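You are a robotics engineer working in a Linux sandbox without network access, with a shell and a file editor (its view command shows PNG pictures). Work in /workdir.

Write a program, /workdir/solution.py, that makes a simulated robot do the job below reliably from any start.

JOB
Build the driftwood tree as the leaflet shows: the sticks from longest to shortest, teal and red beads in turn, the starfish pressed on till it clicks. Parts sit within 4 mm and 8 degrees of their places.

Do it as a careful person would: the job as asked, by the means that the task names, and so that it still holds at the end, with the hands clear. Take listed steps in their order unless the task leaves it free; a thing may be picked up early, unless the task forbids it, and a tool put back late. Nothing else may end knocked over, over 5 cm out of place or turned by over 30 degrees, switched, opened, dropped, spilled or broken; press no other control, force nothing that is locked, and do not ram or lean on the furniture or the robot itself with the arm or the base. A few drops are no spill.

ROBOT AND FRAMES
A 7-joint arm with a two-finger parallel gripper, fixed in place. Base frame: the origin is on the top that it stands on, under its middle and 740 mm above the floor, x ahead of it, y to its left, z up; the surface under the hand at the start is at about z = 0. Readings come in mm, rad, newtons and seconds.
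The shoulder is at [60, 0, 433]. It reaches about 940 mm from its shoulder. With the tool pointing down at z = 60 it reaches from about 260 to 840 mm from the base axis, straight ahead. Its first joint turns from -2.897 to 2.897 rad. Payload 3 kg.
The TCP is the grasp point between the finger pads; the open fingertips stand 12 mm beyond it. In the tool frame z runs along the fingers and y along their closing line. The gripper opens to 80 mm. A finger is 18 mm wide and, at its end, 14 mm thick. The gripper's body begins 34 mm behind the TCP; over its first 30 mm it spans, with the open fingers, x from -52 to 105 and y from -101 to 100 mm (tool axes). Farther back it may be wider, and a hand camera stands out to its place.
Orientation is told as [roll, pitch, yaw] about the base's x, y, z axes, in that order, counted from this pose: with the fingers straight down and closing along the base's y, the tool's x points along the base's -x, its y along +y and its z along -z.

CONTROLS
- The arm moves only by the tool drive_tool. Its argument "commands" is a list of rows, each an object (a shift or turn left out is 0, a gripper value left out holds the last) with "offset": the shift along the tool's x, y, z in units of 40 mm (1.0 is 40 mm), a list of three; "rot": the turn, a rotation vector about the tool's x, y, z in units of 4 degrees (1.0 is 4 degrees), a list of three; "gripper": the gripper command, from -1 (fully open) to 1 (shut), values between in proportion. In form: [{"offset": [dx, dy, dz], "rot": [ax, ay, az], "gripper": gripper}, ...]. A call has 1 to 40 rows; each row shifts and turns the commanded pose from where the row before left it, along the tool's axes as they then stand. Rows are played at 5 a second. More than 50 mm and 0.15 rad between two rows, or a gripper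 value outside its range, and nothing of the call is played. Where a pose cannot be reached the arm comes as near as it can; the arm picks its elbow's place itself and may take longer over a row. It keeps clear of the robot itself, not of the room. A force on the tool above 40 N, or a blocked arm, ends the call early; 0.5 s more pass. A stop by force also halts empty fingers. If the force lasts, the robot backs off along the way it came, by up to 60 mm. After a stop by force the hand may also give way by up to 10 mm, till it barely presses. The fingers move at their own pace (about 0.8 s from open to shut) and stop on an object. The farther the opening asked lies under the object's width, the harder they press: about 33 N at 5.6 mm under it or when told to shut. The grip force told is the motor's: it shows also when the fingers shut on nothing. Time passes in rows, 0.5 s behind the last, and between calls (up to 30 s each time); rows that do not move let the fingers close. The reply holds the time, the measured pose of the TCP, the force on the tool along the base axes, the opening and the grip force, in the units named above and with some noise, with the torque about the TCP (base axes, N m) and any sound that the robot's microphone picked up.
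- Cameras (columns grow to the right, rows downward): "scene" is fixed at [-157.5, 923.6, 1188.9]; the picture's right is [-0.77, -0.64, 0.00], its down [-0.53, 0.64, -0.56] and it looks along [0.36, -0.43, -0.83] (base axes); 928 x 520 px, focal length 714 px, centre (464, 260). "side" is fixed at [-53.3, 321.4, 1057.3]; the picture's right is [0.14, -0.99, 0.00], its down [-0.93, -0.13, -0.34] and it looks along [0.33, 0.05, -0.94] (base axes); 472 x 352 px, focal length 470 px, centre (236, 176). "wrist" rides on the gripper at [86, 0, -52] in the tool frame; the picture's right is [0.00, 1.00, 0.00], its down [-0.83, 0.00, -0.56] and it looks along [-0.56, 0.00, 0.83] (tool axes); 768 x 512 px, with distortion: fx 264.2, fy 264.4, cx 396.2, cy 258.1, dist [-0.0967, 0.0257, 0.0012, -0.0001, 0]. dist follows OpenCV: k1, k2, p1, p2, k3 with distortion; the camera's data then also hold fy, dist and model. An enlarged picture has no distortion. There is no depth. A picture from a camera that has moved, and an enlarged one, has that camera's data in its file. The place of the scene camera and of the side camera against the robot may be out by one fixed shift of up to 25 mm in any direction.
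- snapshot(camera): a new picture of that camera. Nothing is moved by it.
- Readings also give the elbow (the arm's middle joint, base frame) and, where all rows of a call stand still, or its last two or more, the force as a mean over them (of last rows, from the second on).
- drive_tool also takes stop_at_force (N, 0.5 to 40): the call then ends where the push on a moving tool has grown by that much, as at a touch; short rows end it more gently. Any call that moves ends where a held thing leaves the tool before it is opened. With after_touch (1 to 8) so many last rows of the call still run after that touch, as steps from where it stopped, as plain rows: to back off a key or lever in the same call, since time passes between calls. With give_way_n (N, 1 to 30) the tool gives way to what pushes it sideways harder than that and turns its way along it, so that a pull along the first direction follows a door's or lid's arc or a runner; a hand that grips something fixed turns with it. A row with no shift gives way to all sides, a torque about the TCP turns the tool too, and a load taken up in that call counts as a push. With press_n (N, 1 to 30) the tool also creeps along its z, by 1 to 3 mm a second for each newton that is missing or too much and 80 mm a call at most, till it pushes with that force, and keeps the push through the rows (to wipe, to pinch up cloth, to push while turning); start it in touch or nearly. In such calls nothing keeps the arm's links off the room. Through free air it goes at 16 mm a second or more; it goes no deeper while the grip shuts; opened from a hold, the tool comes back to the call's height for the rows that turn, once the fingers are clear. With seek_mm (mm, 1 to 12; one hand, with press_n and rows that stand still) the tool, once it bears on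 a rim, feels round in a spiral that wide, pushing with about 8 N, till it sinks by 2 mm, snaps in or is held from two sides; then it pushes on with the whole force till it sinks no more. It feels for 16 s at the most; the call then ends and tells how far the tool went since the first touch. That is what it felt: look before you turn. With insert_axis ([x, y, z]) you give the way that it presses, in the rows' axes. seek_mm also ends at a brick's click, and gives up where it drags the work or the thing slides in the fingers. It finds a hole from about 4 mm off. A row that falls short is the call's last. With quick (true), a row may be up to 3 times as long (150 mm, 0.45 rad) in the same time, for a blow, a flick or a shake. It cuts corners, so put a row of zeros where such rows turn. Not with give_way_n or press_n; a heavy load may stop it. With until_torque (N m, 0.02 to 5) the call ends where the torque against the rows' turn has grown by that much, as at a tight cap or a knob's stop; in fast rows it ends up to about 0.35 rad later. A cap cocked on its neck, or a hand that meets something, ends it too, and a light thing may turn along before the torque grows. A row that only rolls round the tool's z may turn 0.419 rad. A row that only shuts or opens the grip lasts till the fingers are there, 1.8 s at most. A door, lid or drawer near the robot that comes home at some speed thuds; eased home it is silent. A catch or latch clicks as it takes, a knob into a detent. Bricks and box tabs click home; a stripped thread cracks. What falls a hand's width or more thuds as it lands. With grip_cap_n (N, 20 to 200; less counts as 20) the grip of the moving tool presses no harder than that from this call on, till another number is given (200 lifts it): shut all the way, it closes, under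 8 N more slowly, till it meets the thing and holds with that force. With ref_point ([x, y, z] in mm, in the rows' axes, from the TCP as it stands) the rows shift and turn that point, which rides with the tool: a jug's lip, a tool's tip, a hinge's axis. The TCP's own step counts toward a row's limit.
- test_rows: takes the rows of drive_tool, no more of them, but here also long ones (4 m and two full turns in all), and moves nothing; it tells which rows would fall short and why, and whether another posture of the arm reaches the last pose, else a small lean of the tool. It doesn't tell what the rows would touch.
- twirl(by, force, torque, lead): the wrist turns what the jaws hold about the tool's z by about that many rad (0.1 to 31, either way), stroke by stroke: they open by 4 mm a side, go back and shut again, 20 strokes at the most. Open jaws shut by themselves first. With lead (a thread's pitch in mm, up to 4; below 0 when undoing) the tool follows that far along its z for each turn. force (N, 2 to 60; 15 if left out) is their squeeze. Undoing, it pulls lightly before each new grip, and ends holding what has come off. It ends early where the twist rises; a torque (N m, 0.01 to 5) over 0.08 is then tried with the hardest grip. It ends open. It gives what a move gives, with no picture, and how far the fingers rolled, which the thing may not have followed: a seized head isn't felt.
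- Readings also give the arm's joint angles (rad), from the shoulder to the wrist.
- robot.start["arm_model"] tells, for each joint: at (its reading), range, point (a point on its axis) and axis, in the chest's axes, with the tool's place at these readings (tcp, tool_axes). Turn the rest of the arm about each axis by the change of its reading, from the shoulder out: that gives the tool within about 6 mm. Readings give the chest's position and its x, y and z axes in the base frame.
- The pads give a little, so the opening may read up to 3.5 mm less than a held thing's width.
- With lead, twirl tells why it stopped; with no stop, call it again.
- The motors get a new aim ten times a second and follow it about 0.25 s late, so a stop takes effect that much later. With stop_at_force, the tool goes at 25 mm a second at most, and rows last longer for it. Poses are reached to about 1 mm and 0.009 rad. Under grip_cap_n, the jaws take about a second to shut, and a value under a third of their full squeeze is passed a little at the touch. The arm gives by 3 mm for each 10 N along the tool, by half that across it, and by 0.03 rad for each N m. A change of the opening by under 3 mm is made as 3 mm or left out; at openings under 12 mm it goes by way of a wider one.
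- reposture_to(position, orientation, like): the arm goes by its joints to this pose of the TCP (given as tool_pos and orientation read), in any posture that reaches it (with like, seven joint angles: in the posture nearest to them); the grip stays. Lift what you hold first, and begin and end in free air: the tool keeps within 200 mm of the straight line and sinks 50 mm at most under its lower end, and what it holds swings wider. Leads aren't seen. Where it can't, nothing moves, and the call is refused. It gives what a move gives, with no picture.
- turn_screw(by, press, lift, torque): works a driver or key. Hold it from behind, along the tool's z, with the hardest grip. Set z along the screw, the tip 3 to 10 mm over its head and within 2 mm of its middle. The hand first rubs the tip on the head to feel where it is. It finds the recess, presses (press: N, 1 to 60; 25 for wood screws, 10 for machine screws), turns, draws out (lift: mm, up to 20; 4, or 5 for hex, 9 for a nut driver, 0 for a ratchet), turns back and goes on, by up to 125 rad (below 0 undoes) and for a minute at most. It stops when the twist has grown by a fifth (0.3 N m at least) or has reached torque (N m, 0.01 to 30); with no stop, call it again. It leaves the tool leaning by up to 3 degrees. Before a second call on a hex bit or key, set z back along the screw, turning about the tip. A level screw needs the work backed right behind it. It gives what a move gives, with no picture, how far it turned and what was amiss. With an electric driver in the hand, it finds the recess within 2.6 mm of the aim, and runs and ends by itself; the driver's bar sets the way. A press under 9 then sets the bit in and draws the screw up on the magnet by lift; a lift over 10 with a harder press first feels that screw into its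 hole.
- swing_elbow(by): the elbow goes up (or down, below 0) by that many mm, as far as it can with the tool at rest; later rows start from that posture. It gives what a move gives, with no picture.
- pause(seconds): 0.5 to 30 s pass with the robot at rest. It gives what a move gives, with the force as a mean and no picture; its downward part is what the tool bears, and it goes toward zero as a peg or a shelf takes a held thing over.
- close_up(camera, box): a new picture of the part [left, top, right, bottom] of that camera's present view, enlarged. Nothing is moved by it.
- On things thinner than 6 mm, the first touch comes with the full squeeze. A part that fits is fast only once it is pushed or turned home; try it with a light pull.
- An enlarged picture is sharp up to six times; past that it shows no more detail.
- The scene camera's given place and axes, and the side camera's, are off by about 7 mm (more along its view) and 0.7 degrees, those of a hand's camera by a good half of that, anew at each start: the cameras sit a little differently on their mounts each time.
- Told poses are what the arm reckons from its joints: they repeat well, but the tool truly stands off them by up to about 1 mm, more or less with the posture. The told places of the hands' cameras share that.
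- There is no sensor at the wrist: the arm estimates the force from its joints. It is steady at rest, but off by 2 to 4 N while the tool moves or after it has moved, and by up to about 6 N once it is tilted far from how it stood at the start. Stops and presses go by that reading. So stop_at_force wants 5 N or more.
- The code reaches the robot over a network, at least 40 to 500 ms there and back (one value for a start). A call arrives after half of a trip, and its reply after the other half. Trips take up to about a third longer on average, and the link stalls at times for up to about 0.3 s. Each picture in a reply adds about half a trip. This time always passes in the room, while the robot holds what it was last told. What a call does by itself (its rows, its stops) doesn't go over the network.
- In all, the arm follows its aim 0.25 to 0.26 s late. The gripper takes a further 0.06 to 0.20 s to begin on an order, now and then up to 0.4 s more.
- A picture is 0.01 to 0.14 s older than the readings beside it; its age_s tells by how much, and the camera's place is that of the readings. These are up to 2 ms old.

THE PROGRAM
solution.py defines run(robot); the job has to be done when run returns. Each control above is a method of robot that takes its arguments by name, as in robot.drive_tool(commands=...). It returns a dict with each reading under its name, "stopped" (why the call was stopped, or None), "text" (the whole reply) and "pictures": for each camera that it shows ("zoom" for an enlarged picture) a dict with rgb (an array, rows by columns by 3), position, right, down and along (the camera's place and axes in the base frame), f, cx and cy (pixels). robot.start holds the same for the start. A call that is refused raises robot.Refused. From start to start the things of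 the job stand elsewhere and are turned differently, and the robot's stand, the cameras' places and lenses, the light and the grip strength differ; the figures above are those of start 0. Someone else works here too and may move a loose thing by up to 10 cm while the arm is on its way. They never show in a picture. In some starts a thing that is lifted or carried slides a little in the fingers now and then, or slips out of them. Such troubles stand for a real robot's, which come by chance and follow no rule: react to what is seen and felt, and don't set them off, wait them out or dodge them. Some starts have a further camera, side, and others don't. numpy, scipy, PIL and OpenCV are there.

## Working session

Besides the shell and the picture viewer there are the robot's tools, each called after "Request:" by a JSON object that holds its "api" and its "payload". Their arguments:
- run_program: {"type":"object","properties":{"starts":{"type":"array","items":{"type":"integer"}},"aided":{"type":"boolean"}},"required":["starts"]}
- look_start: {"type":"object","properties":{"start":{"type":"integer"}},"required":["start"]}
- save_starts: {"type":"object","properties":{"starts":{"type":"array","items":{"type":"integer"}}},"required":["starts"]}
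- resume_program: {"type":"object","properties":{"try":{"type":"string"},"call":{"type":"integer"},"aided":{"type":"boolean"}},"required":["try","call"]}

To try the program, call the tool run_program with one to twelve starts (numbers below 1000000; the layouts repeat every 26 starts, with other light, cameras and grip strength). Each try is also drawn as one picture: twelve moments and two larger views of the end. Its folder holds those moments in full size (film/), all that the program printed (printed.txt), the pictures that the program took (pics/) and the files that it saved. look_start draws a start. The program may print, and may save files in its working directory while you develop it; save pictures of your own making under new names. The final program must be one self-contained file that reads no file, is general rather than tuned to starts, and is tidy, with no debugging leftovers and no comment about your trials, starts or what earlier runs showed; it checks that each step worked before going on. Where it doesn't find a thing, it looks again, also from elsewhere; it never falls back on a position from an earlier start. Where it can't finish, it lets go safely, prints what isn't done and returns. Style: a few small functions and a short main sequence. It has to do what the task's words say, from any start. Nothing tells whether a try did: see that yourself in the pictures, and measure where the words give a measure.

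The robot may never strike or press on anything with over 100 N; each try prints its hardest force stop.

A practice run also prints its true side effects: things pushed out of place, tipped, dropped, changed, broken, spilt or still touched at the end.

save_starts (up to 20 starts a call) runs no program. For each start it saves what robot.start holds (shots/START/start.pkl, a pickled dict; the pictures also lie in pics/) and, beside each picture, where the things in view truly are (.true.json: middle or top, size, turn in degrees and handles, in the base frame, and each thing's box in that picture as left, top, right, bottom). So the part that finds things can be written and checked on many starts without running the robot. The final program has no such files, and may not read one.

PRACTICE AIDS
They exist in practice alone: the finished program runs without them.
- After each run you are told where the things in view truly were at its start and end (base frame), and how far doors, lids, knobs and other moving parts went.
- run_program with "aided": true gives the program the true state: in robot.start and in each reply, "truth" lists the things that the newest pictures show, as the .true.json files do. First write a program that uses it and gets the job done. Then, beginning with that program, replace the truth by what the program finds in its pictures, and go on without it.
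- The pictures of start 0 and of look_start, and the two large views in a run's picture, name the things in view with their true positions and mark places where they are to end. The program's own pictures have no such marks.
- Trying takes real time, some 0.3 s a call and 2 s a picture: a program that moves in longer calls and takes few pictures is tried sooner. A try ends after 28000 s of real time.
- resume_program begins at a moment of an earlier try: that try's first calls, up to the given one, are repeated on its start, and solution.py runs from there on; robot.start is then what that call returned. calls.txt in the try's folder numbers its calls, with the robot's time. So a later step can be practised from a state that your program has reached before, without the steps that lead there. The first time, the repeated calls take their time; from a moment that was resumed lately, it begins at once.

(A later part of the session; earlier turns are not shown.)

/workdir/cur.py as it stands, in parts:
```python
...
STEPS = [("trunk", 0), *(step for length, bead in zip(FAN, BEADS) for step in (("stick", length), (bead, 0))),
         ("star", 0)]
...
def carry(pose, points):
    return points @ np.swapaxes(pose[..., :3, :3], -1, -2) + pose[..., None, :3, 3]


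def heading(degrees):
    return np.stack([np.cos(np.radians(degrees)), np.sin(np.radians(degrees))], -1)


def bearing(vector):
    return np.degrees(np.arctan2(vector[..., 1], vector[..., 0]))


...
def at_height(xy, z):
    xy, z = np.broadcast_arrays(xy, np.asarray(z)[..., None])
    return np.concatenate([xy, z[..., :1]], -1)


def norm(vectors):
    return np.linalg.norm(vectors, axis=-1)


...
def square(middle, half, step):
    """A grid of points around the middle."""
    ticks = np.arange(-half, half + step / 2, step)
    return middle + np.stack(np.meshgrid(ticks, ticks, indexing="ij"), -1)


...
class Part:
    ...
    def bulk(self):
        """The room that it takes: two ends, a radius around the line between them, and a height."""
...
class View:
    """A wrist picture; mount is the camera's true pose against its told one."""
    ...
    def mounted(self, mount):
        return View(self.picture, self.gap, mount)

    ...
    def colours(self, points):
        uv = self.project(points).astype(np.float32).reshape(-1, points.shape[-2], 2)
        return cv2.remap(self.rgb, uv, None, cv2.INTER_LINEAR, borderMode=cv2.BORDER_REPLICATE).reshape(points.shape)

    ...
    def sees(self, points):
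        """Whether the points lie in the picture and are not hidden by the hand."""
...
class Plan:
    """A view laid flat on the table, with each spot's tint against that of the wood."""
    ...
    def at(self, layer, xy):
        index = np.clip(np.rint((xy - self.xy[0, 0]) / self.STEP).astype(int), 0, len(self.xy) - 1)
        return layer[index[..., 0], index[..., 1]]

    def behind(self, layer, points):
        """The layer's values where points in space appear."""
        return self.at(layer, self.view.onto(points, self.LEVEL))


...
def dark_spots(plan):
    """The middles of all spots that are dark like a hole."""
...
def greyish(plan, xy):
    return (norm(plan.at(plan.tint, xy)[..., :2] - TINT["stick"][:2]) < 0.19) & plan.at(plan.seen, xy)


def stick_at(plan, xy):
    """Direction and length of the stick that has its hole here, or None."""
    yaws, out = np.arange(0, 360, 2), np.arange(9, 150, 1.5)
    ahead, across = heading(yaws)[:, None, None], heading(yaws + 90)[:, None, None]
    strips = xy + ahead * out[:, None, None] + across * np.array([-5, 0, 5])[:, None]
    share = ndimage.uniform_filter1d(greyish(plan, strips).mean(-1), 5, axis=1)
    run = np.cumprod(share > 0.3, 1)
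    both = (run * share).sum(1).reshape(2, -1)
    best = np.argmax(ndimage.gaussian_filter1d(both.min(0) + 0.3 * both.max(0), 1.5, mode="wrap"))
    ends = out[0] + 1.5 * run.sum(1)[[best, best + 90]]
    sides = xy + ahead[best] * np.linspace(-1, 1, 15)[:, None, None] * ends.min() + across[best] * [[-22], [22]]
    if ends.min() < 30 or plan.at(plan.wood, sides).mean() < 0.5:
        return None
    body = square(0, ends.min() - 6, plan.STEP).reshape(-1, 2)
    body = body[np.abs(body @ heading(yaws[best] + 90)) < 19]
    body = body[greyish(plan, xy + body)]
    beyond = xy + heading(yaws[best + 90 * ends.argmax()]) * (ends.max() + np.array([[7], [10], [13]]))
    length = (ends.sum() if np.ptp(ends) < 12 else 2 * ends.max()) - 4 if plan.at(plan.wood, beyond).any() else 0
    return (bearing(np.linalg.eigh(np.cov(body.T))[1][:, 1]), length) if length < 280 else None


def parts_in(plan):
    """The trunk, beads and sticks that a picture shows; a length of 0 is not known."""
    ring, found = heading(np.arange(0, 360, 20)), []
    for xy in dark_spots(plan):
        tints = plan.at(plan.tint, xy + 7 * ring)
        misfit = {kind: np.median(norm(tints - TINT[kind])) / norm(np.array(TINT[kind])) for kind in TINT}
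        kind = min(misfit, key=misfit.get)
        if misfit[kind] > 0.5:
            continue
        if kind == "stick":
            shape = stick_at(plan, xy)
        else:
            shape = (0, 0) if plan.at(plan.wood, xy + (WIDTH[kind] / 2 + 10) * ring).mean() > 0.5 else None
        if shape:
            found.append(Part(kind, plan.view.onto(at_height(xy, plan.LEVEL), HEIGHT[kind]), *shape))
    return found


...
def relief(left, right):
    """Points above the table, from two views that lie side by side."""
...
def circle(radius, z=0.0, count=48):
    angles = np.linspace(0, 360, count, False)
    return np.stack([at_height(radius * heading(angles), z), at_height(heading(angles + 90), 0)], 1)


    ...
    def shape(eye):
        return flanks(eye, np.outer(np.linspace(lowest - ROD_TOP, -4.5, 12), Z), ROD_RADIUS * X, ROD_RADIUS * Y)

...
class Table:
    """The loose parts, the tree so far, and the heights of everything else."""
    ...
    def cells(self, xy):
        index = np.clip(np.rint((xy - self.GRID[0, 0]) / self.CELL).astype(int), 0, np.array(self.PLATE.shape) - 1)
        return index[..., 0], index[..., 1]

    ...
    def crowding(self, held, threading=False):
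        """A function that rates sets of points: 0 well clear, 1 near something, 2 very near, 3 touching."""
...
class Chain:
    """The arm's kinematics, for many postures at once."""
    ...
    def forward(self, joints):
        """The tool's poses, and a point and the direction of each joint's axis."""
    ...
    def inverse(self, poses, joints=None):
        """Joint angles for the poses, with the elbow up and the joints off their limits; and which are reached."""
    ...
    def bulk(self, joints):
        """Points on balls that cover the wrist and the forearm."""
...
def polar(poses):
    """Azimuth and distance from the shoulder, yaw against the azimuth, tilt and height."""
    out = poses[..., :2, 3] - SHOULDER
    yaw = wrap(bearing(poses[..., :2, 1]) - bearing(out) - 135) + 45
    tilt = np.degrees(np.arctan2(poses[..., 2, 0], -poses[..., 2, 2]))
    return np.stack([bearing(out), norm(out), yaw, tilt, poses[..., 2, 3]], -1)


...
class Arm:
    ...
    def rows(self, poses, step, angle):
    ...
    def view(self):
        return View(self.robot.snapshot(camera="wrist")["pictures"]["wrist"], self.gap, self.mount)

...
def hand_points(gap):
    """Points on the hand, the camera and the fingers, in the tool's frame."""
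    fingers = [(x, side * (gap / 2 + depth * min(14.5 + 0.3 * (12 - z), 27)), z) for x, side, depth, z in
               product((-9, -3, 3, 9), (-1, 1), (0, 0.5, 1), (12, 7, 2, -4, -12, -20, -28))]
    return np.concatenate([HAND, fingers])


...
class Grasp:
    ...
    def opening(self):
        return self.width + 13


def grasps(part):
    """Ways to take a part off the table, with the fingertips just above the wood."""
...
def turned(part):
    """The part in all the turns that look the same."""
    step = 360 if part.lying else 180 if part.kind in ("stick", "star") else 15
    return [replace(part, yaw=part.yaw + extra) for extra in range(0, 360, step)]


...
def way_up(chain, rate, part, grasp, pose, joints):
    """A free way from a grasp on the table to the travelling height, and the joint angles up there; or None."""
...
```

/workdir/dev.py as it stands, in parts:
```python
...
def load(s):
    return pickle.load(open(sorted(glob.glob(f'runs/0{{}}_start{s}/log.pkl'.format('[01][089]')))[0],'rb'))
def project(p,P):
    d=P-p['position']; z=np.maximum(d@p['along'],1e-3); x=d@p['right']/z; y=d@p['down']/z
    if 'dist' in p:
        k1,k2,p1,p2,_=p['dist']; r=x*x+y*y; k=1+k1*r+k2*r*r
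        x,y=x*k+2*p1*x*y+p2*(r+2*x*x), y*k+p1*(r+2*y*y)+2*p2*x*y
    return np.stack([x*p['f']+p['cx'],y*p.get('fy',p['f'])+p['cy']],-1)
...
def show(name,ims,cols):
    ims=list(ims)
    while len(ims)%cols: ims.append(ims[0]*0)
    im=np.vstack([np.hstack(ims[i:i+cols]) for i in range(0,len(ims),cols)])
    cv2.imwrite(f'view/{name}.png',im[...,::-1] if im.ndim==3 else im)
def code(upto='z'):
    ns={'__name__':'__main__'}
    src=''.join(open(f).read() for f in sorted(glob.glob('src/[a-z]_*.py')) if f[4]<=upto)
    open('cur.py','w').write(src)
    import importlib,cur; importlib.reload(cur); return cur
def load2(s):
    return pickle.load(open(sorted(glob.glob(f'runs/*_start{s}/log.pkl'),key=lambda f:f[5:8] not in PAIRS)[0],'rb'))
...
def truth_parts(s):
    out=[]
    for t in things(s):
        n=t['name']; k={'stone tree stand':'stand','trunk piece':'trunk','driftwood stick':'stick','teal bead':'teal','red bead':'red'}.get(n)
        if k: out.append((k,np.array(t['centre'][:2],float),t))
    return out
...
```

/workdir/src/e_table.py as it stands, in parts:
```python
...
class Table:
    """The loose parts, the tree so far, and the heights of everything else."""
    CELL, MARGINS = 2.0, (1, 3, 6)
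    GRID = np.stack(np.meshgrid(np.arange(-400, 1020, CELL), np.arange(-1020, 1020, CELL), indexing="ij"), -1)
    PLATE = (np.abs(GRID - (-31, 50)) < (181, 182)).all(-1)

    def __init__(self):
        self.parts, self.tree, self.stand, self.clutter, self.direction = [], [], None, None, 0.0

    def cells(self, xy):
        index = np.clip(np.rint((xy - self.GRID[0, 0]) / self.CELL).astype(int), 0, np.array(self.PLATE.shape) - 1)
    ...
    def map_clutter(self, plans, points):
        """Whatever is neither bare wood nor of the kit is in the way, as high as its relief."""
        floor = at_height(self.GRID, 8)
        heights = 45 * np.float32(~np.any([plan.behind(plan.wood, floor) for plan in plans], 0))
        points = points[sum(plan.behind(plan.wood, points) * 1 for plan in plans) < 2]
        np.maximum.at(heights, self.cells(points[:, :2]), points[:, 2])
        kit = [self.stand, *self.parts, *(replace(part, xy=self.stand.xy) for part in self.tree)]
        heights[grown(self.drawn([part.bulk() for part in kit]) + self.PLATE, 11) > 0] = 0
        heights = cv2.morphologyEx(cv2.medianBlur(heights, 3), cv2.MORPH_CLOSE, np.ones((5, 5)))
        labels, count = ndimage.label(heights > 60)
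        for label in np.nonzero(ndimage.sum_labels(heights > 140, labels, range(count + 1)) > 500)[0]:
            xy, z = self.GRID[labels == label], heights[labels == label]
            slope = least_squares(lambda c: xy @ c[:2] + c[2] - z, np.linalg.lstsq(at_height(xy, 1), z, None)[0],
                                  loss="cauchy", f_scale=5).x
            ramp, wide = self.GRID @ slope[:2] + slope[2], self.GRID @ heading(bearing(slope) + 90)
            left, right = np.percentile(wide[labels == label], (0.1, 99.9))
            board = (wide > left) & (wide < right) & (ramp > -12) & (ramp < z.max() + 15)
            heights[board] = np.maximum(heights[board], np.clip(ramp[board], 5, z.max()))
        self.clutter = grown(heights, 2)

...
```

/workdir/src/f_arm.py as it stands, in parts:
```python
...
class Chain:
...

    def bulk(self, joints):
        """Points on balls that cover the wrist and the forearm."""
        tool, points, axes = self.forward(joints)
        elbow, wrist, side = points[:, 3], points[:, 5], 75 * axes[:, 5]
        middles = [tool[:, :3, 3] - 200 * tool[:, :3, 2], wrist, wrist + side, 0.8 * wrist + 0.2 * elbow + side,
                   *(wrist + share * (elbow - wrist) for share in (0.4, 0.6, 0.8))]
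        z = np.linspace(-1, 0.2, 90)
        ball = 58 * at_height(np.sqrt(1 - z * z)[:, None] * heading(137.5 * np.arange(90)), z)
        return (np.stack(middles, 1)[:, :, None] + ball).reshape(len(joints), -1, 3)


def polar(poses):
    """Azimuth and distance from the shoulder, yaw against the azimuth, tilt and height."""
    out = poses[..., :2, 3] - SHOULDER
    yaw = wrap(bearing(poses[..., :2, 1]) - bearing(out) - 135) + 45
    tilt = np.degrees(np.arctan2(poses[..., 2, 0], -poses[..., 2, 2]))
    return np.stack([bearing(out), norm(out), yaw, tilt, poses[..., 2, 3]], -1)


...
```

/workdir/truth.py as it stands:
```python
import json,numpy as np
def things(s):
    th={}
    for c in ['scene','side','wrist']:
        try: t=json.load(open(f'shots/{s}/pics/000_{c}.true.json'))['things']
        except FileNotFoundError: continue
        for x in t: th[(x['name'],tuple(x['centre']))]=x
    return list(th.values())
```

View /workdir/view/a.png

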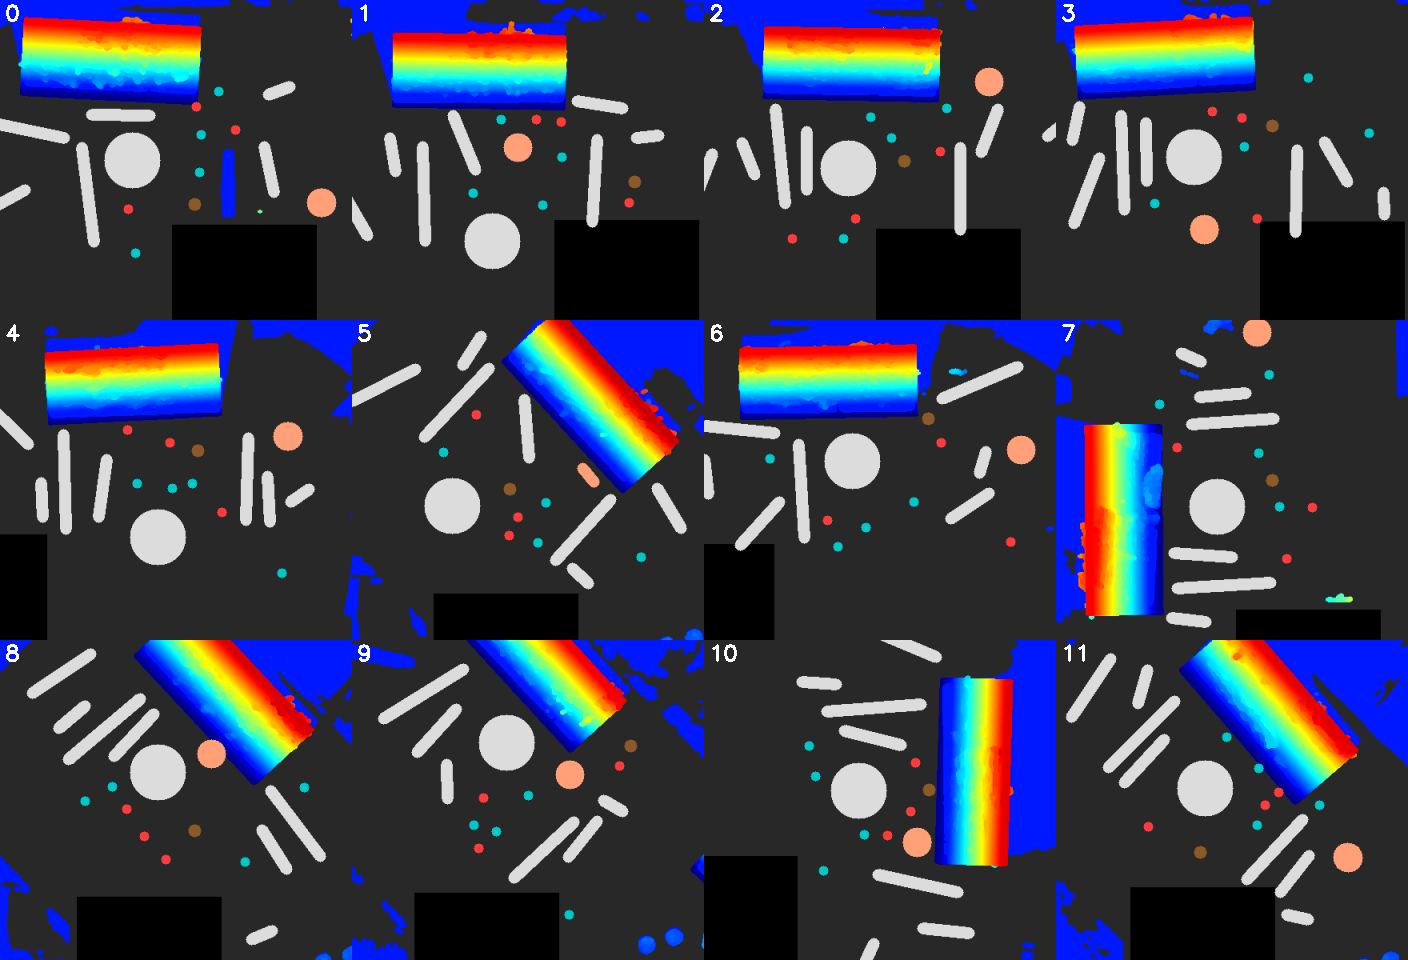

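```bash
cd /workdir && cat > why.py <<'E'
import dev,pickle,numpy as np,sys
C=dev.code(); inv=np.linalg.inv
def why(T,ch,part,tilts=None):
    rate=T.crowding(part); rows=[]
    for g in C.grasps(part):
        for spot in C.turned(part):
            pose=spot.pose()@inv(g.hold); hp=C.hand_points(g.opening()); P=C.carry(pose,hp)
            bad=rate(P[:,None])==3
            j,ok=ch.inverse(pose[None]); B=ch.bulk(j)[0]; bb=rate(B[:,None])==3
            rows.append((bad.sum()+bb.sum()+1000*(not ok[0]),np.round(C.polar(pose)[2:4]),round(inv(g.hold)[0,3]),bad.sum(),np.round(hp[bad][:1]),np.round(P[bad][:1]),bb.sum(),np.nonzero(bb)[0][:1]//90,np.round(B[bb][:1]),bool(C.way_up(ch,rate,spot,g,pose,j[0])) if not bad.any() and not bb.any() and ok[0] else ''))
    for r in sorted(rows,key=lambda r:r[0])[:3]: print('   ',*r)
if __name__=='__main__':
  for s,xy in eval(sys.argv[1]):
    T=C.Table(); T.parts,T.stand,T.clutter=pickle.load(open(f'view/table{s}.pkl','rb')); ch=C.Chain(pickle.load(open(f'shots/{s}/start.pkl','rb')))
    part=min(T.parts,key=lambda p:C.norm(p.xy-xy)); 
    k=C.STEPS.index((part.kind,part.length)); T.parts=[p for p in T.parts if p.kind not in('stick','trunk') or C.STEPS.index((p.kind,p.length))>=k]
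    print(s,part); why(T,ch,part)
E
python3 why.py '[(10,(314,-461)),(10,(260,-414)),(11,(446,-90)),(0,(424,358)),(2,(429,245)),(2,(320,405)),(3,(156,238)),(5,(445,-156)),(5,(193,-137)),(8,(553,89)),(9,(460,-186))]'
```

```text
10 Part(kind='trunk', xy=array([ 313.8339833 , -460.84689851]), yaw=np.float64(0.0), length=0, lying=False)
    1 [-29.   0.] 0 0 [] [] 1 [3] [[ 306. -280.  257.]] 
    2 [-29. -10.] 0 0 [] [] 2 [2] [[ 310. -289.  146.]] 
    2 [136.  25.] 0 0 [] [] 2 [2] [[ 309. -289.  111.]] 
10 Part(kind='red', xy=array([ 259.6256133 , -413.61912512]), yaw=np.float64(0.0), length=0, lying=False)
    0 [154.  15.] 0 0 [] [] 0 [] [] False
    0 [199.  15.] 0 0 [] [] 0 [] [] False
    0 [214.  15.] 0 0 [] [] 0 [] [] False
11 Part(kind='teal', xy=array([446.34798733, -90.15453764]), yaw=np.float64(0.0), length=0, lying=False)
    5 [133.  25.] 0 4 [[ -3. -18.  12.]] [[463. -83.   4.]] 1 [0] [[399.  41. 198.]] 
    10 [-47. -10.] 0 9 [[ -9. -18.  12.]] [[ 437. -108.    5.]] 1 [3] [[388.  44. 269.]] 
    10 [-32. -10.] 0 9 [[ -9. -18.  12.]] [[ 442. -110.    5.]] 1 [3] [[390.  43. 268.]] 
0 Part(kind='stick', xy=array([423.26425925, 358.26672609]), yaw=np.float64(89.65682953999735), length=168, lying=False)
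    77 [221.   0.] -60 77 [[-13.  63. -34.]] [[487. 405.  48.]] 0 [] [] 
    78 [40.  0.] 63 76 [[ -24. -101.  -70.]] [[525. 445.  83.]] 2 [1] [[312. 335. 225.]] 
    85 [-135.  -10.] 0 84 [[ 13.  63. -34.]] [[486. 376.  46.]] 1 [1] [[315. 336. 182.]] 
2 Part(kind='teal', xy=array([428.57441005, 244.99376651]), yaw=np.float64(0.0), length=0, lying=False)
    0 [-34. -10.] 0 0 [] [] 0 [] [] False
    0 [-19. -10.] 0 0 [] [] 0 [] [] False
    0 [-64. -10.] 0 0 [] [] 0 [] [] False
2 Part(kind='stick', xy=array([319.94775667, 404.62896745]), yaw=np.float64(0.281838905924059), length=168, lying=False)
    0 [125. -31.] -25 0 [] [] 0 [] [] True
    0 [125. -20.] -25 0 [] [] 0 [] [] True
    0 [-53. -10.] 38 0 [] [] 0 [] [] True
3 Part(kind='red', xy=array([155.75062829, 237.92395363]), yaw=np.float64(0.0), length=0, lying=False)
    0 [-68.  40.] 0 0 [] [] 0 [] [] True
    0 [-53.  40.] 0 0 [] [] 0 [] [] True
    0 [-38.  40.] 0 0 [] [] 0 [] [] False
5 Part(kind='star', xy=array([ 445., -156.]), yaw=130, length=0, lying=False)
    45 [-118.    0.] 0 45 [[-21.  88. -46.]] [[ 485. -237.   88.]] 0 [] [] 
    45 [62.  0.] 0 45 [[ -24. -101.  -66.]] [[ 528. -218.  108.]] 0 [] [] 
    45 [-118.   20.] 0 45 [[-22.  88. -50.]] [[ 473. -248.   81.]] 0 [] [] 
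5 Part(kind='stick', xy=array([ 192.51694271, -136.70950833]), yaw=np.float64(46.26403500180629), length=78, lying=False)
    28 [88. 35.] 14 28 [[ 20.  76. -34.]] [[150. -72.  56.]] 0 [] [] 
    36 [-95. -20.] -25 36 [[ -27. -101.  -93.]] [[141. -44. 113.]] 0 [] [] 
    46 [88. 25.] 14 46 [[ 13.  76. -34.]] [[149. -72.  53.]] 0 [] [] 
8 Part(kind='stick', xy=array([552.72986472,  88.56067654]), yaw=np.float64(-43.682581403064944), length=168, lying=False)
    0 [-53.  15.] 14 0 [] [] 0 [] [] False
    0 [-53.  25.] 14 0 [] [] 0 [] [] True
    0 [128. -20.] -25 0 [] [] 0 [] [] True
9 Part(kind='star', xy=array([ 460.        , -185.92820323]), yaw=120, length=0, lying=True)
    0 [143. -10.] -6 0 [] [] 0 [] [] True
    0 [143.   0.] -5 0 [] [] 0 [] [] True
    0 [143.   9.] -6 0 [] [] 0 [] [] True
```

```bash
cd /workdir && cat > t2.py <<'E'
import dev,pickle,numpy as np,cv2
C=dev.code(); ims=[]
for s,c in [(11,(470,-70)),(10,(300,-440)),(0,(440,300)),(5,(440,-150)),(8,(520,-110)),(2,(420,300))]:
    pics=dev.load2(s); M=pickle.load(open(f'view/mount{s}.pkl','rb')); V=[C.View(p,80,M) for r,p in pics]
    T=C.Table(); T.parts,T.stand,T.clutter=pickle.load(open(f'view/table{s}.pkl','rb'))
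    g=C.square(np.array(c,float),120,0.5); P=C.at_height(g,0)
    v=min((v for v in V if v.sees(P[::20,::20]).mean()>.85),key=lambda v:C.norm(v.eye[:2]-c))
    im=np.uint8(v.colours(P)).copy(); h=T.clutter[T.cells(g)]
    for lev,col in((1,(0,255,0)),(50,(255,255,0))):
        m=np.uint8(h>lev); im[(m-cv2.erode(m,np.ones((3,3))))>0]=col
    ims.append(im[::-1,::-1][:480,:480])
dev.show('a',ims,3)
E
python3 t2.py
```

```text
(no output)
```

View /workdir/view/a.png

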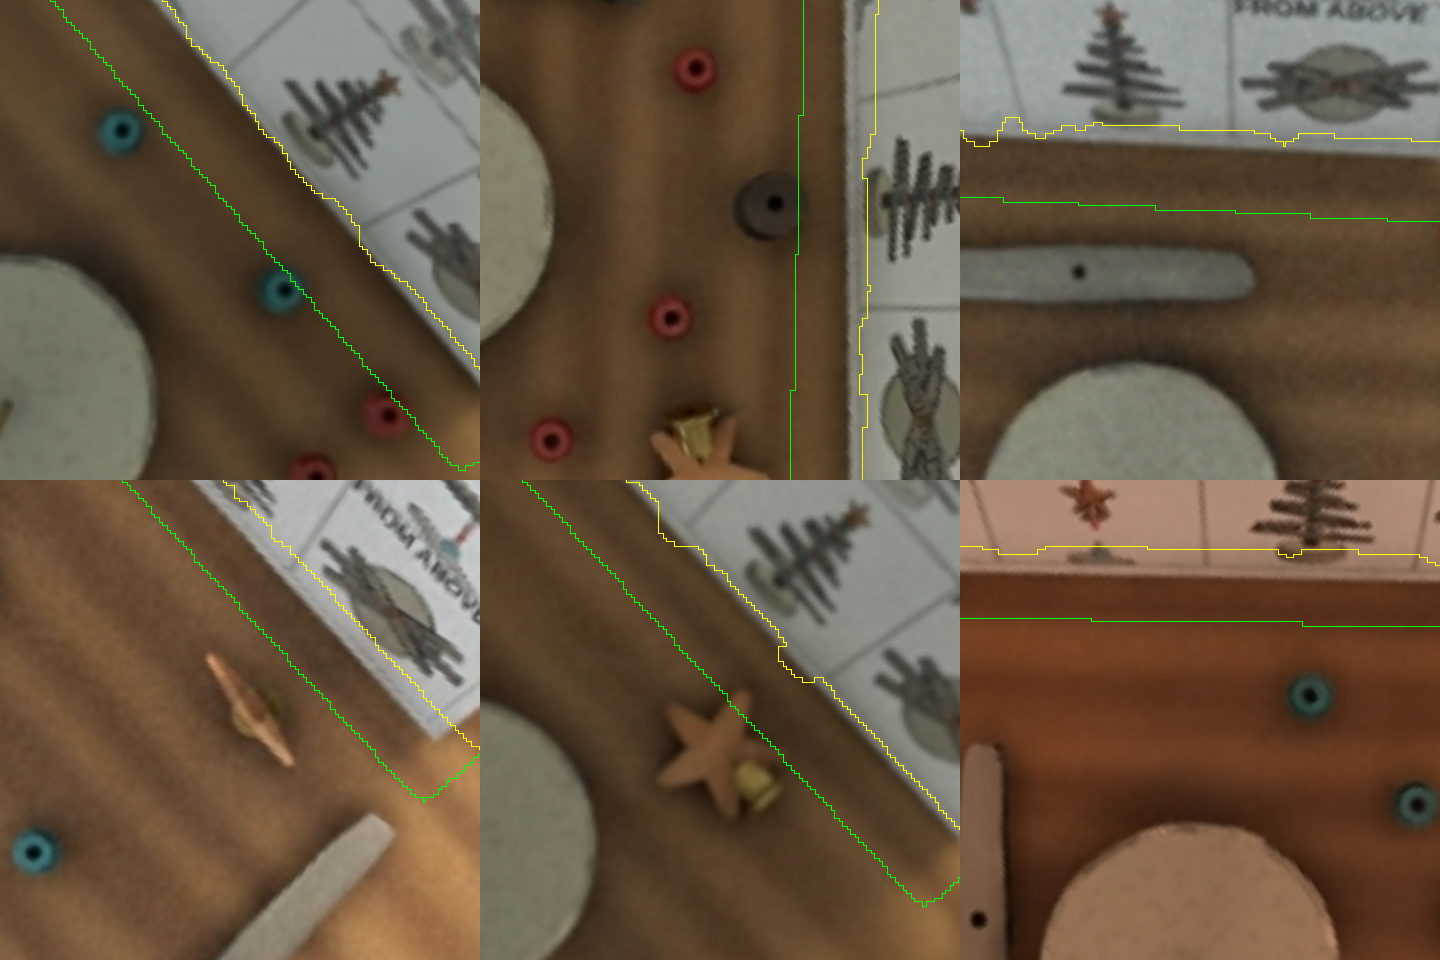

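```bash
cd /workdir && cat > t2.py <<'E'
import dev,pickle,numpy as np,cv2,lg
import matplotlib; matplotlib.use('Agg'); import matplotlib.pyplot as plt
C=dev.code(); fig,ax=plt.subplots(1,4,figsize=(15,5))
for a,(s,c,d) in zip(ax,[(10,(314,-495),(0,-1)),(0,(483,330),(1,0)),(2,(490,300),(1,0)),('n',(455,450),(1,0))]):
    if s=='n':
        L=lg.log('012_start1'); M=L['views'][-1][2]; V=[lg.view(C,L,i).mounted(M) for i in range(14)]
    else:
        pics=dev.load2(s); M=pickle.load(open(f'view/mount{s}.pkl','rb')); V=[C.View(p,80,M) for r,p in pics]
    d=np.array(d,float)
    for k in range(0,14,2):
        P=C.relief(V[k],V[k+1]); u=(P[:,:2]-c)@d; w=(P[:,:2]-c)@(d[1],-d[0]); m=(abs(w)<25)&(u>-60)&(u<260)
        a.plot(u[m],P[m,2],',')
    a.set_aspect(1); a.grid(); a.set_xlim(-40,240); a.set_ylim(0,320)
plt.tight_layout(); plt.savefig('view/a.png',dpi=90)
E
python3 t2.py 2>&1 | tail -3
```

```text
    import matplotlib; matplotlib.use('Agg'); import matplotlib.pyplot as plt
    ^^^^^^^^^^^^^^^^^
ModuleNotFoundError: No module named 'matplotlib'
```

```bash
cd /workdir && cat > t2.py <<'E'
import dev,pickle,numpy as np,cv2,lg
C=dev.code(); ims=[]
cols=[(255,0,0),(0,160,0),(0,0,255),(200,0,200),(0,160,160),(200,120,0),(0,0,0)]
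for (s,c,d) in [(10,(314,-495),(0,-1)),(0,(483,330),(1,0)),('n',(455,450),(1,0))]:
    if s=='n':
        L=lg.log('012_start1'); M=L['views'][-1][2]; V=[lg.view(C,L,i).mounted(M) for i in range(14)]
    else:
        pics=dev.load2(s); M=pickle.load(open(f'view/mount{s}.pkl','rb')); V=[C.View(p,80,M) for r,p in pics]
    d=np.array(d,float); im=np.full((600,480,3),255,np.uint8); im[::-1][::100]=200; im[:,40::100]=200
    for k in range(0,14,2):
        P=C.relief(V[k],V[k+1]); u=(P[:,:2]-c)@d; w=(P[:,:2]-c)@(d[1],-d[0]); m=(abs(w)<25)&(u>-19)&(u<219)&(P[:,2]<299)
        im[599-np.int32(P[m,2]*2),np.int32(u[m]*2+40)]=cols[k//2]
        m&=(u<150)
        if m.sum()>300:
            r=C.least_squares(lambda q:q[0]*u[m]+q[1]+q[2]*w[m]-P[m,2],[1.4,0,0],loss='cauchy',f_scale=2); print(s,k,m.sum(),np.round(r.x,2),np.round(np.median(abs(r.fun)),1))
    ims.append(im)
dev.show('a',ims,3)
E
python3 t2.py 2>&1 | tail -13
```

```text
10 0 5224 [ 1.73 -8.4  -0.02] 2.7
10 2 4506 [ 1.75 -6.14  0.  ] 3.0
10 4 7245 [ 1.68 13.71 -0.  ] 5.6
10 6 2109 [ 1.5  -6.78  0.15] 4.6
0 4 1412 [ 1.57 -2.65  0.09] 3.2
0 6 4150 [ 1.7  -1.45  0.02] 2.9
0 8 4601 [ 1.72 -5.52  0.06] 2.8
0 10 7272 [1.69 1.13 0.06] 4.5
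0 12 2697 [ 1.54 17.47  0.06] 5.2
n 2 3462 [ 1.71 23.97 -0.04] 4.8
n 4 2273 [1.76e+00 1.31e+01 1.00e-02] 2.6
```

View /workdir/view/a.png

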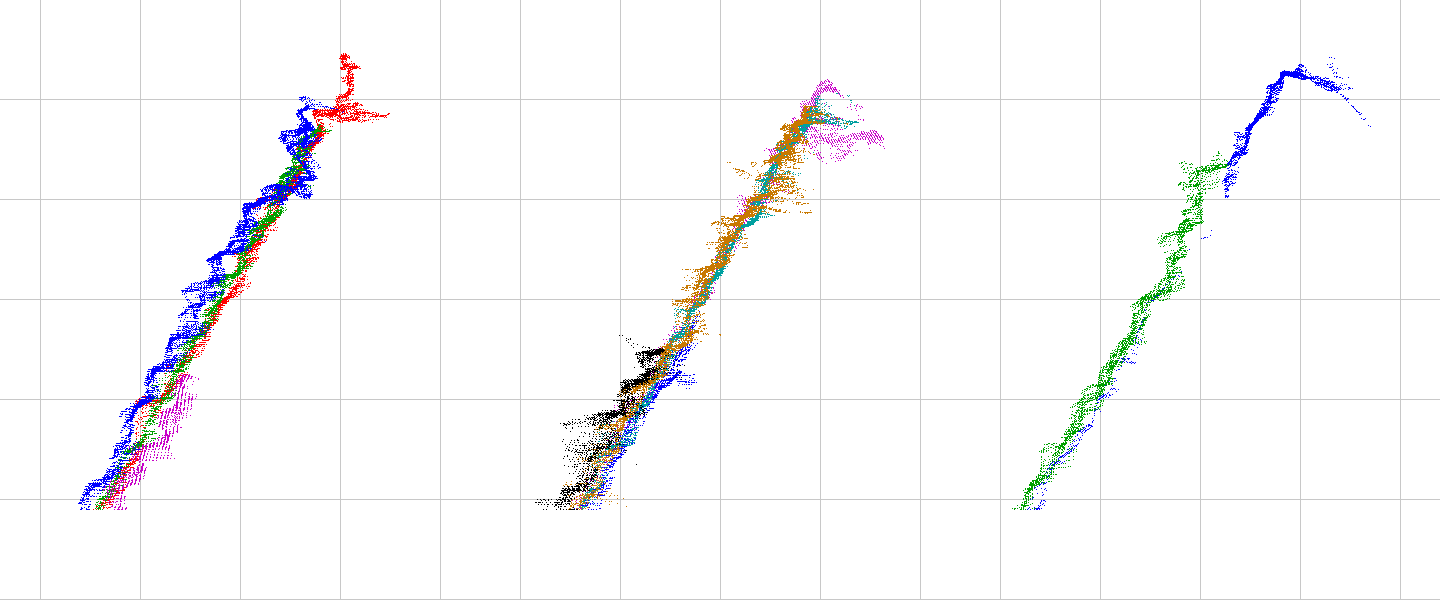

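```bash
cd /workdir && cat > t2.py <<'E'
import dev,pickle,numpy as np,cv2
C=dev.code(); ims=[]
for s in range(26):
    st=pickle.load(open(f'shots/{s}/start.pkl','rb')); ch=C.Chain(st); j=np.array(st['joint angles'])[None]
    tool,pts,ax=ch.forward(j); w=pts[0,5]
    for cam in ('scene','side'):
        p=st['pictures'].get(cam)
        if p is None: continue
        p={k:np.array(v) if isinstance(v,(list,tuple)) else v for k,v in p.items()}
        uv=dev.project(p,w); H,W=p['rgb'].shape[:2]; d=(w-p['position'])@p['along']; m=150*p['f']/d
        if d>100 and m*.6<uv[0]<W-m*.6 and m*.6<uv[1]<H-m*.6: print(s,cam,np.round(p['position']),np.round(uv),round(d))
print(np.round(pts[0]),np.round(ax[0],2),np.round(tool[0,:3,3]))
E
python3 t2.py 2>&1 | tail -43
```

```text
2 side [ 237.  155. 1475.] [256. 139.] 948
3 side [ 380.  260. 1415.] [178. 138.] 872
4 side [ 368. -674. 1470.] [178.  74.] 1024
8 scene [595. 522. 937.] [636. 202.] 572
9 side [ 468.  578. 1357.] [360. 215.] 897
12 side [ 656. -196. 1064.] [206.  83.] 669
13 side [ 195.  500. 1360.] [315.  42.] 1034
16 side [ -99.  330. 1143.] [249. 266.] 623
17 side [ 552.  236. 1093.] [222.  96.] 573
19 scene [-268.  811.  851.] [697. 193.] 537
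20 side [ 700.  -48. 1036.] [398.  87.] 577
21 side [ -29.  934. 1239.] [319. 167.] 903
22 side [ 693.  -12. 1097.] [269. 140.] 666
[[ 60.   0. 433.]
 [ 60.   0. 433.]
 [ 85.  13. 748.]
 [155.  55. 740.]
 [421. 213. 498.]
 [421. 213. 498.]
 [497. 258. 391.]] [[ 0.    0.    1.  ]
 [-0.48  0.88  0.  ]
 [ 0.08  0.04  1.  ]
 [-0.51  0.86  0.  ]
 [ 0.55  0.33 -0.77]
 [-0.51  0.86  0.  ]
 [-0.   -0.   -1.  ]] [497. 258. 291.]
```

```bash
cd /workdir && python3 - <<'E'
p='src/f_arm.py'; s=open(p).read()
a=s.index('    def bulk'); b=s.index('def polar')
s=s[:a]+'''    def balls(self, joints):
        """The middles and radii of balls that cover the wrist and the forearm."""
        tool, points, axes = self.forward(joints)
        middles = [tool[:, :3, 3] - back * tool[:, :3, 2] for back in (180, 238)]
        middles += [points[:, 5] - back * axes[:, 4] + side * axes[:, 5] for back, side in
                    ((0, 0), (0, 79), (65, 80), (115, 75), (165, 55), (210, 0), (290, 0))]
        return np.stack(middles, 1), np.array([50, 50, 54, 54, 38, 38, 46, 62, 62])

    def bulk(self, joints):
        """Points on the undersides of these balls."""
        middles, radii = self.balls(joints)
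        share = np.linspace(0, 1, 110)
        bowl = at_height(np.sqrt(share)[:, None] * heading(137.5 * np.arange(110)), -np.sqrt(1 - share))
        return (middles[:, :, None] + radii[:, None, None] * bowl).reshape(len(joints), -1, 3)


'''+s[b:]
open(p,'w').write(s)
E
cat > t2.py <<'E'
import dev,pickle,numpy as np,cv2
C=dev.code(); ims=[]
for s,cam in [(8,'scene'),(19,'scene'),(17,'side'),(22,'side'),(16,'side'),(12,'side')]:
    st=pickle.load(open(f'shots/{s}/start.pkl','rb')); ch=C.Chain(st); j=np.array(st['joint angles'])[None]
    m,r=ch.balls(j); m=m[0]; p=st['pictures'][cam]
    p={k:np.array(v) if isinstance(v,(list,tuple)) else v for k,v in p.items()}
    uv=dev.project(p,m); d=(m-p['position'])@p['along']; sc=480/(420*p['f']/d[2]); 
    A=np.array([[sc,0,240-sc*uv[2,0]],[0,sc,240-sc*uv[2,1]]]); im=cv2.warpAffine(p['rgb'],A,(480,480),flags=cv2.INTER_CUBIC)
    for c,rr,dd in zip(uv,r,d): cv2.circle(im,tuple(np.int32(A@np.r_[c,1]).tolist()),int(rr*p['f']/dd*sc),(255,0,0),1)
    for q in dev.project(p,C.carry(ch.forward(j)[0][0],C.hand_points(80)))[::3]: cv2.circle(im,tuple(np.int32(A@np.r_[q,1]).tolist()),0,(0,200,0),1)
    ims.append(im)
dev.show('a',ims,3)
E
python3 t2.py 2>&1 | tail -43
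```

```text
(no output)
```

View /workdir/view/a.png

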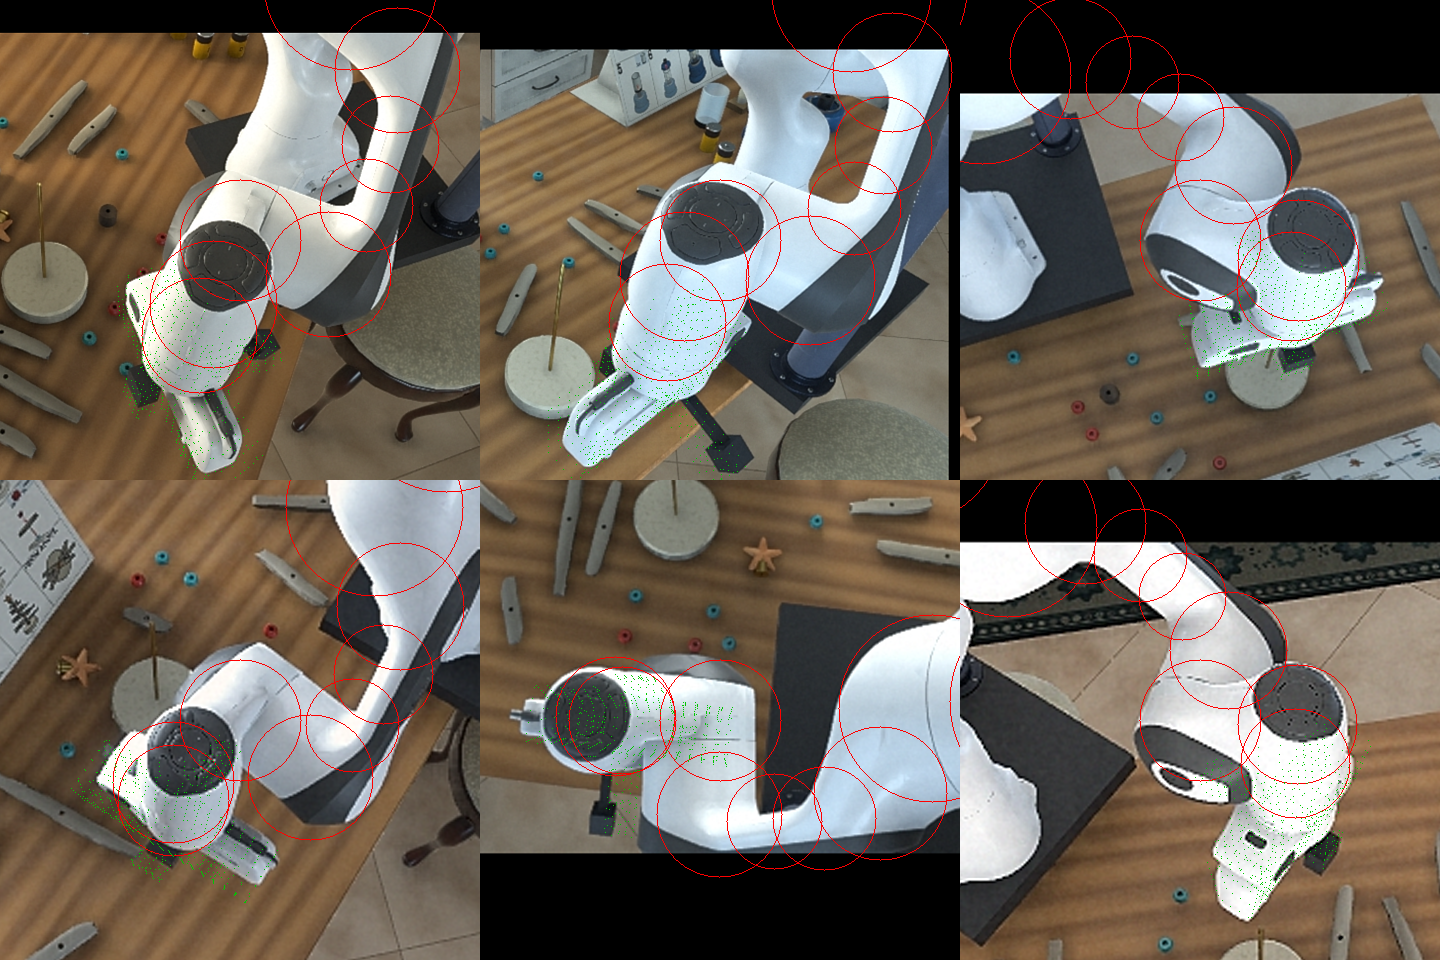

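```bash
cd /workdir && sed -i "s/^PAIRS=.*/PAIRS=('010',)/" dev.py && cat > t3.py <<'E'
import dev,pickle,numpy as np,sys
C=dev.code()
for s,L in ((0,228),(9,198)):
    t=[t for t in dev.truth_parts(s) if t[0]=='stick' and abs(t[2]['size'][0]-L)<8][0]; print(s,t[1],t[2]['yaw'])
    pics=dev.load2(s); M=pickle.load(open(f'view/mount{s}.pkl','rb'))
    for i,(r,p) in enumerate(pics):
        P=C.Plan(C.View(p,80,M))
        if not P.at(P.seen,t[1]): continue
        d=[xy for xy in C.dark_spots(P) if C.norm(xy-t[1])<8]
        print('  ',i,np.round(P.view.eye),len(d),d and C.stick_at(P,d[0]),[(q.kind,q.length) for q in C.parts_in(P) if C.norm(q.xy-t[1])<8])
E
python3 t3.py
```

```text
0 [221.  90.] 2.0
   2 [ 232. -381.  504.] 0 [] []
   3 [ 269. -365.  504.] 0 [] []
   4 [ 412. -226.  504.] 1 (np.float64(-179.95090642841), 0) [('stick', 0)]
   5 [ 433. -192.  504.] 1 (np.float64(-179.8664772816435), 0) [('stick', 0)]
   6 [478.   2. 504.] 1 (np.float64(179.93088176900014), 0) [('stick', 0)]
   7 [478.  42. 504.] 1 (np.float64(179.92601271951125), 0) [('stick', 0)]
   8 [409. 229. 504.] 1 (np.float64(-179.99680162938384), 0) [('stick', 0)]
   9 [388. 263. 504.] 1 (np.float64(-179.8506247944706), 0) [('stick', 0)]
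   10 [229. 382. 504.] 1 (np.float64(-178.11693647506863), 0) [('stick', 0)]
   11 [192. 399. 504.] 1 (np.float64(-177.9351213852689), 0) [('stick', 0)]
   12 [ -7. 412. 505.] 1 (np.float64(-177.17466622205575), 0) [('stick', 0)]
   13 [-46. 406. 504.] 1 (np.float64(-177.0769974667899), 0) [('stick', 0)]
9 [744. 333.] -102.0
   4 [ 407. -231.  498.] 1 None []
   5 [ 430. -198.  497.] 1 (np.float64(77.61674917500078), np.float64(224.0)) [('stick', np.float64(224.0))]
   8 [413. 224. 498.] 1 (np.float64(77.63645264121195), 0) [('stick', 0)]
   9 [391. 257. 497.] 1 (np.float64(77.92158085376508), 0) [('stick', 0)]
   10 [234. 380. 498.] 1 (np.float64(77.8759696993524), 0) [('stick', 0)]
   11 [197. 397. 498.] 1 (np.float64(77.7789608582936), 0) [('stick', 0)]
```

```bash
cd /workdir && cat > t3.py <<'E'
import dev,pickle,numpy as np,sys,cv2
C=dev.code(); ims=[]
for s,L,ii in ((0,228,(6,8)),(9,198,(8,10))):
    t=[t for t in dev.truth_parts(s) if t[0]=='stick' and abs(t[2]['size'][0]-L)<8][0]
    pics=dev.load2(s); M=pickle.load(open(f'view/mount{s}.pkl','rb'))
    for i in ii:
        P=C.Plan(C.View(pics[i][1],80,M)); g=C.square(t[1],175,1)
        im=np.uint8(P.view.colours(C.at_height(g,14))); m=np.dstack([C.greyish(P,g),P.at(P.wood,g),~P.at(P.seen,g)])*np.uint8(255)
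        ims.append(np.vstack([im[::-1,::-1],m[::-1,::-1]]))
dev.show('a',ims,4)
E
python3 t3.py
```

```text
(no output)
```

View /workdir/view/a.png

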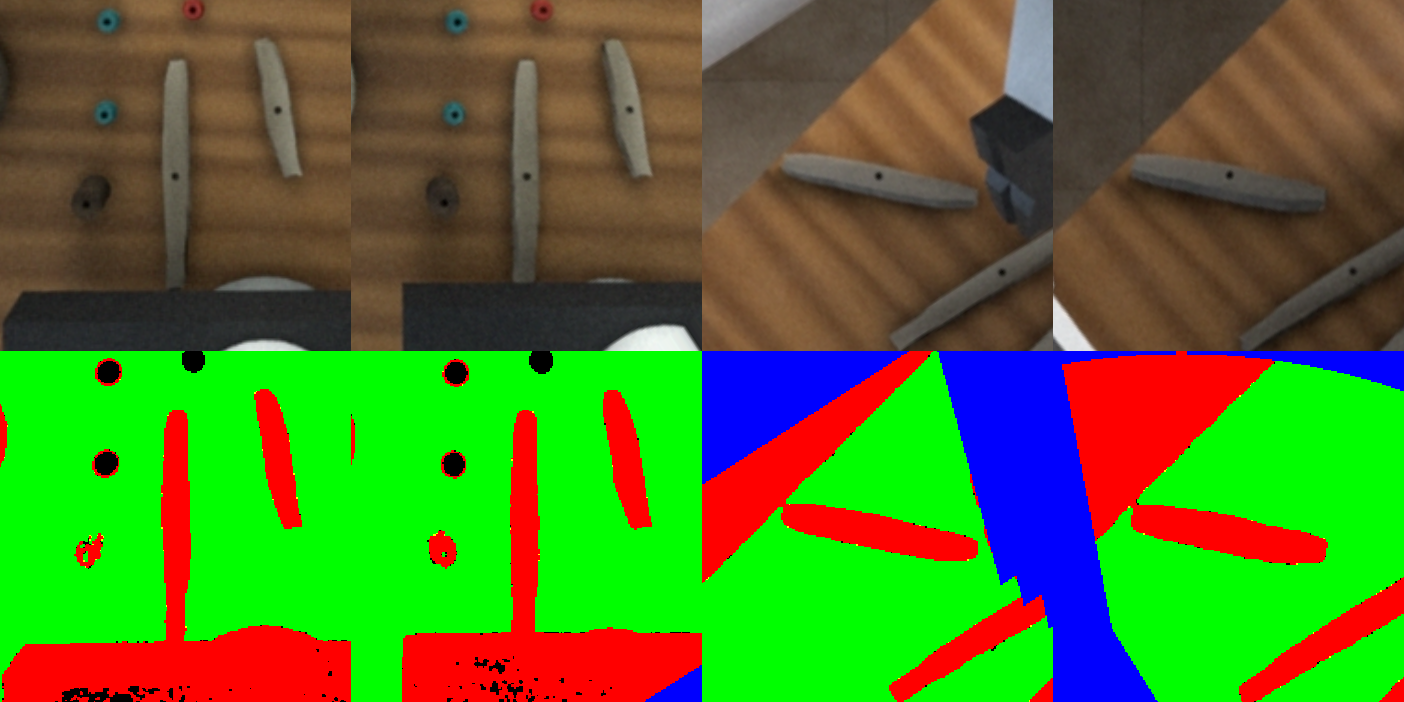

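```bash
cd /workdir && python3 - <<'E'
p='src/c_parts.py'; s=open(p).read()
a=s.index('    beyond = xy'); b=s.index('def parts_in')
s=s[:a]+'''    beyond = xy + heading(yaws[[best, best + 90]]) * (ends + np.array([[7], [10], [13]]))[..., None]
    ends = ends[plan.at(plan.wood, beyond).all(0)]
    length = 2 * ends.mean() - 4 if len(ends) and np.ptp(ends) < 12 else 0
    return (bearing(np.linalg.eigh(np.cov(body.T))[1][:, 1]), length) if length < 280 else None


'''+s[b:]
open(p,'w').write(s)
p='src/e_table.py'; s=open(p).read()
s=s.replace('''        floor = at_height(self.GRID, 8)
        heights = 40 * np.float32(~np.any([plan.behind(plan.wood, floor) for plan in plans], 0))
''','''        bare = np.any([plan.behind(plan.wood, at_height(self.GRID, 8)) for plan in plans], 0)
        heights = np.float32(np.select([bare, ndimage.binary_fill_holes(bare)], [0, 40], self.OFF_TABLE))
''').replace("    CELL, MARGINS = 2.0, (1, 3, 6)","    CELL, MARGINS, OFF_TABLE = 2.0, (1, 3, 6), 0.1")
s=s.replace("heights[board] = np.clip(ramp[board], 0, top)","heights[board] = np.clip(ramp[board], 0, top)")
open(p,'w').write(s)
E
python3 t2.py; python3 t.py 'range(12)'
```

```text
[(0, True), (1, True), (2, True), (3, True), (4, True), (5, True), (6, True), (7, True), (8, True), (9, True), (10, True), (11, True)]
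0: stand [310. 331.] dir 60 parts 16 (8.7s 6.0s)
  stick168 [423. 358.] [39.  7.] cost 3.5 -> [  60. -450.] (1.0s)
  star0 [ 232. -159.] [-22.  18.] cost 1.1 -> [  4. 496.] (1.2s)
1: stand [ 95. 388.] dir 72 parts 16 (8.7s 5.5s)
2: stand [301. 301.] dir 24 parts 16 (9.5s 8.7s)
  stick168 [322. 406.] [-54.  25.] cost 0.2 -> [ 16. 496.] (1.7s)
3: stand [310. 395.] dir 24 parts 16 (10.4s 8.7s)
  red0 [156. 238.] [ 7. 45.] cost 0.0 -> [   4. -446.] (1.0s)
  star0 [115. 398.] [40.  9.] cost 0.1 -> [  30. -490.] (0.8s)
4: stand [ 142. -410.] dir 72 parts 16 (11.1s 7.9s)
  star0 [ 384. -703.] [175.  18.] cost 0.1 -> [  0. 446.] (0.7s)
5: stand [369. 182.] dir 120 parts 16 (11.5s 7.0s)
  stick78 [ 192. -137.] [69. 35.] cost 4.2 -> [494. 436.] (1.0s)
  star0 [ 444. -158.] [-28.   0.] cost 2.0 -> [ 162. -378.] (0.5s)
6: stand [ 358. -325.] dir 36 parts 16 (9.9s 6.1s)
  stick228 [ 558. -647.] NO WAY (0.6s)
  star0 [ 402. -782.] [140.  18.] cost 1.1 -> [120. 446.] (0.6s)
7: stand [408. 279.] dir 48 parts 16 (7.8s 5.1s)
  stick78 [781. 343.] NO WAY (0.2s)
  star0 [814. 166.] [  7. -10.] cost 0.6 -> [  60. -450.] (0.4s)
8: stand [460.  26.] dir 156 parts 16 (9.6s 12.2s)
  stick168 [552.  87.] [-53.  25.] cost 0.1 -> [ 364. -446.] (1.5s)
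  red0 [241.   7.] [-47.  35.] cost 0.0 -> [ 364. -446.] (1.5s)
  star0 [ 484. -133.] [171.   9.] cost 1.1 -> [ 364. -446.] (0.8s)
9: stand [524.   1.] dir 96 parts 16 (8.9s 10.5s)
  star0 [ 460. -186.] [-37.   9.] cost 0.1 -> [416. 336.] (0.7s)
10: stand [ 313. -285.] dir 120 parts 16 (11.6s 7.1s)
  star0 [ 216. -425.] [12.  9.] cost 1.1 -> [622. -24.] (0.7s)
11: stand [395.  45.] dir 0 parts 16 (13.4s 9.4s)
```

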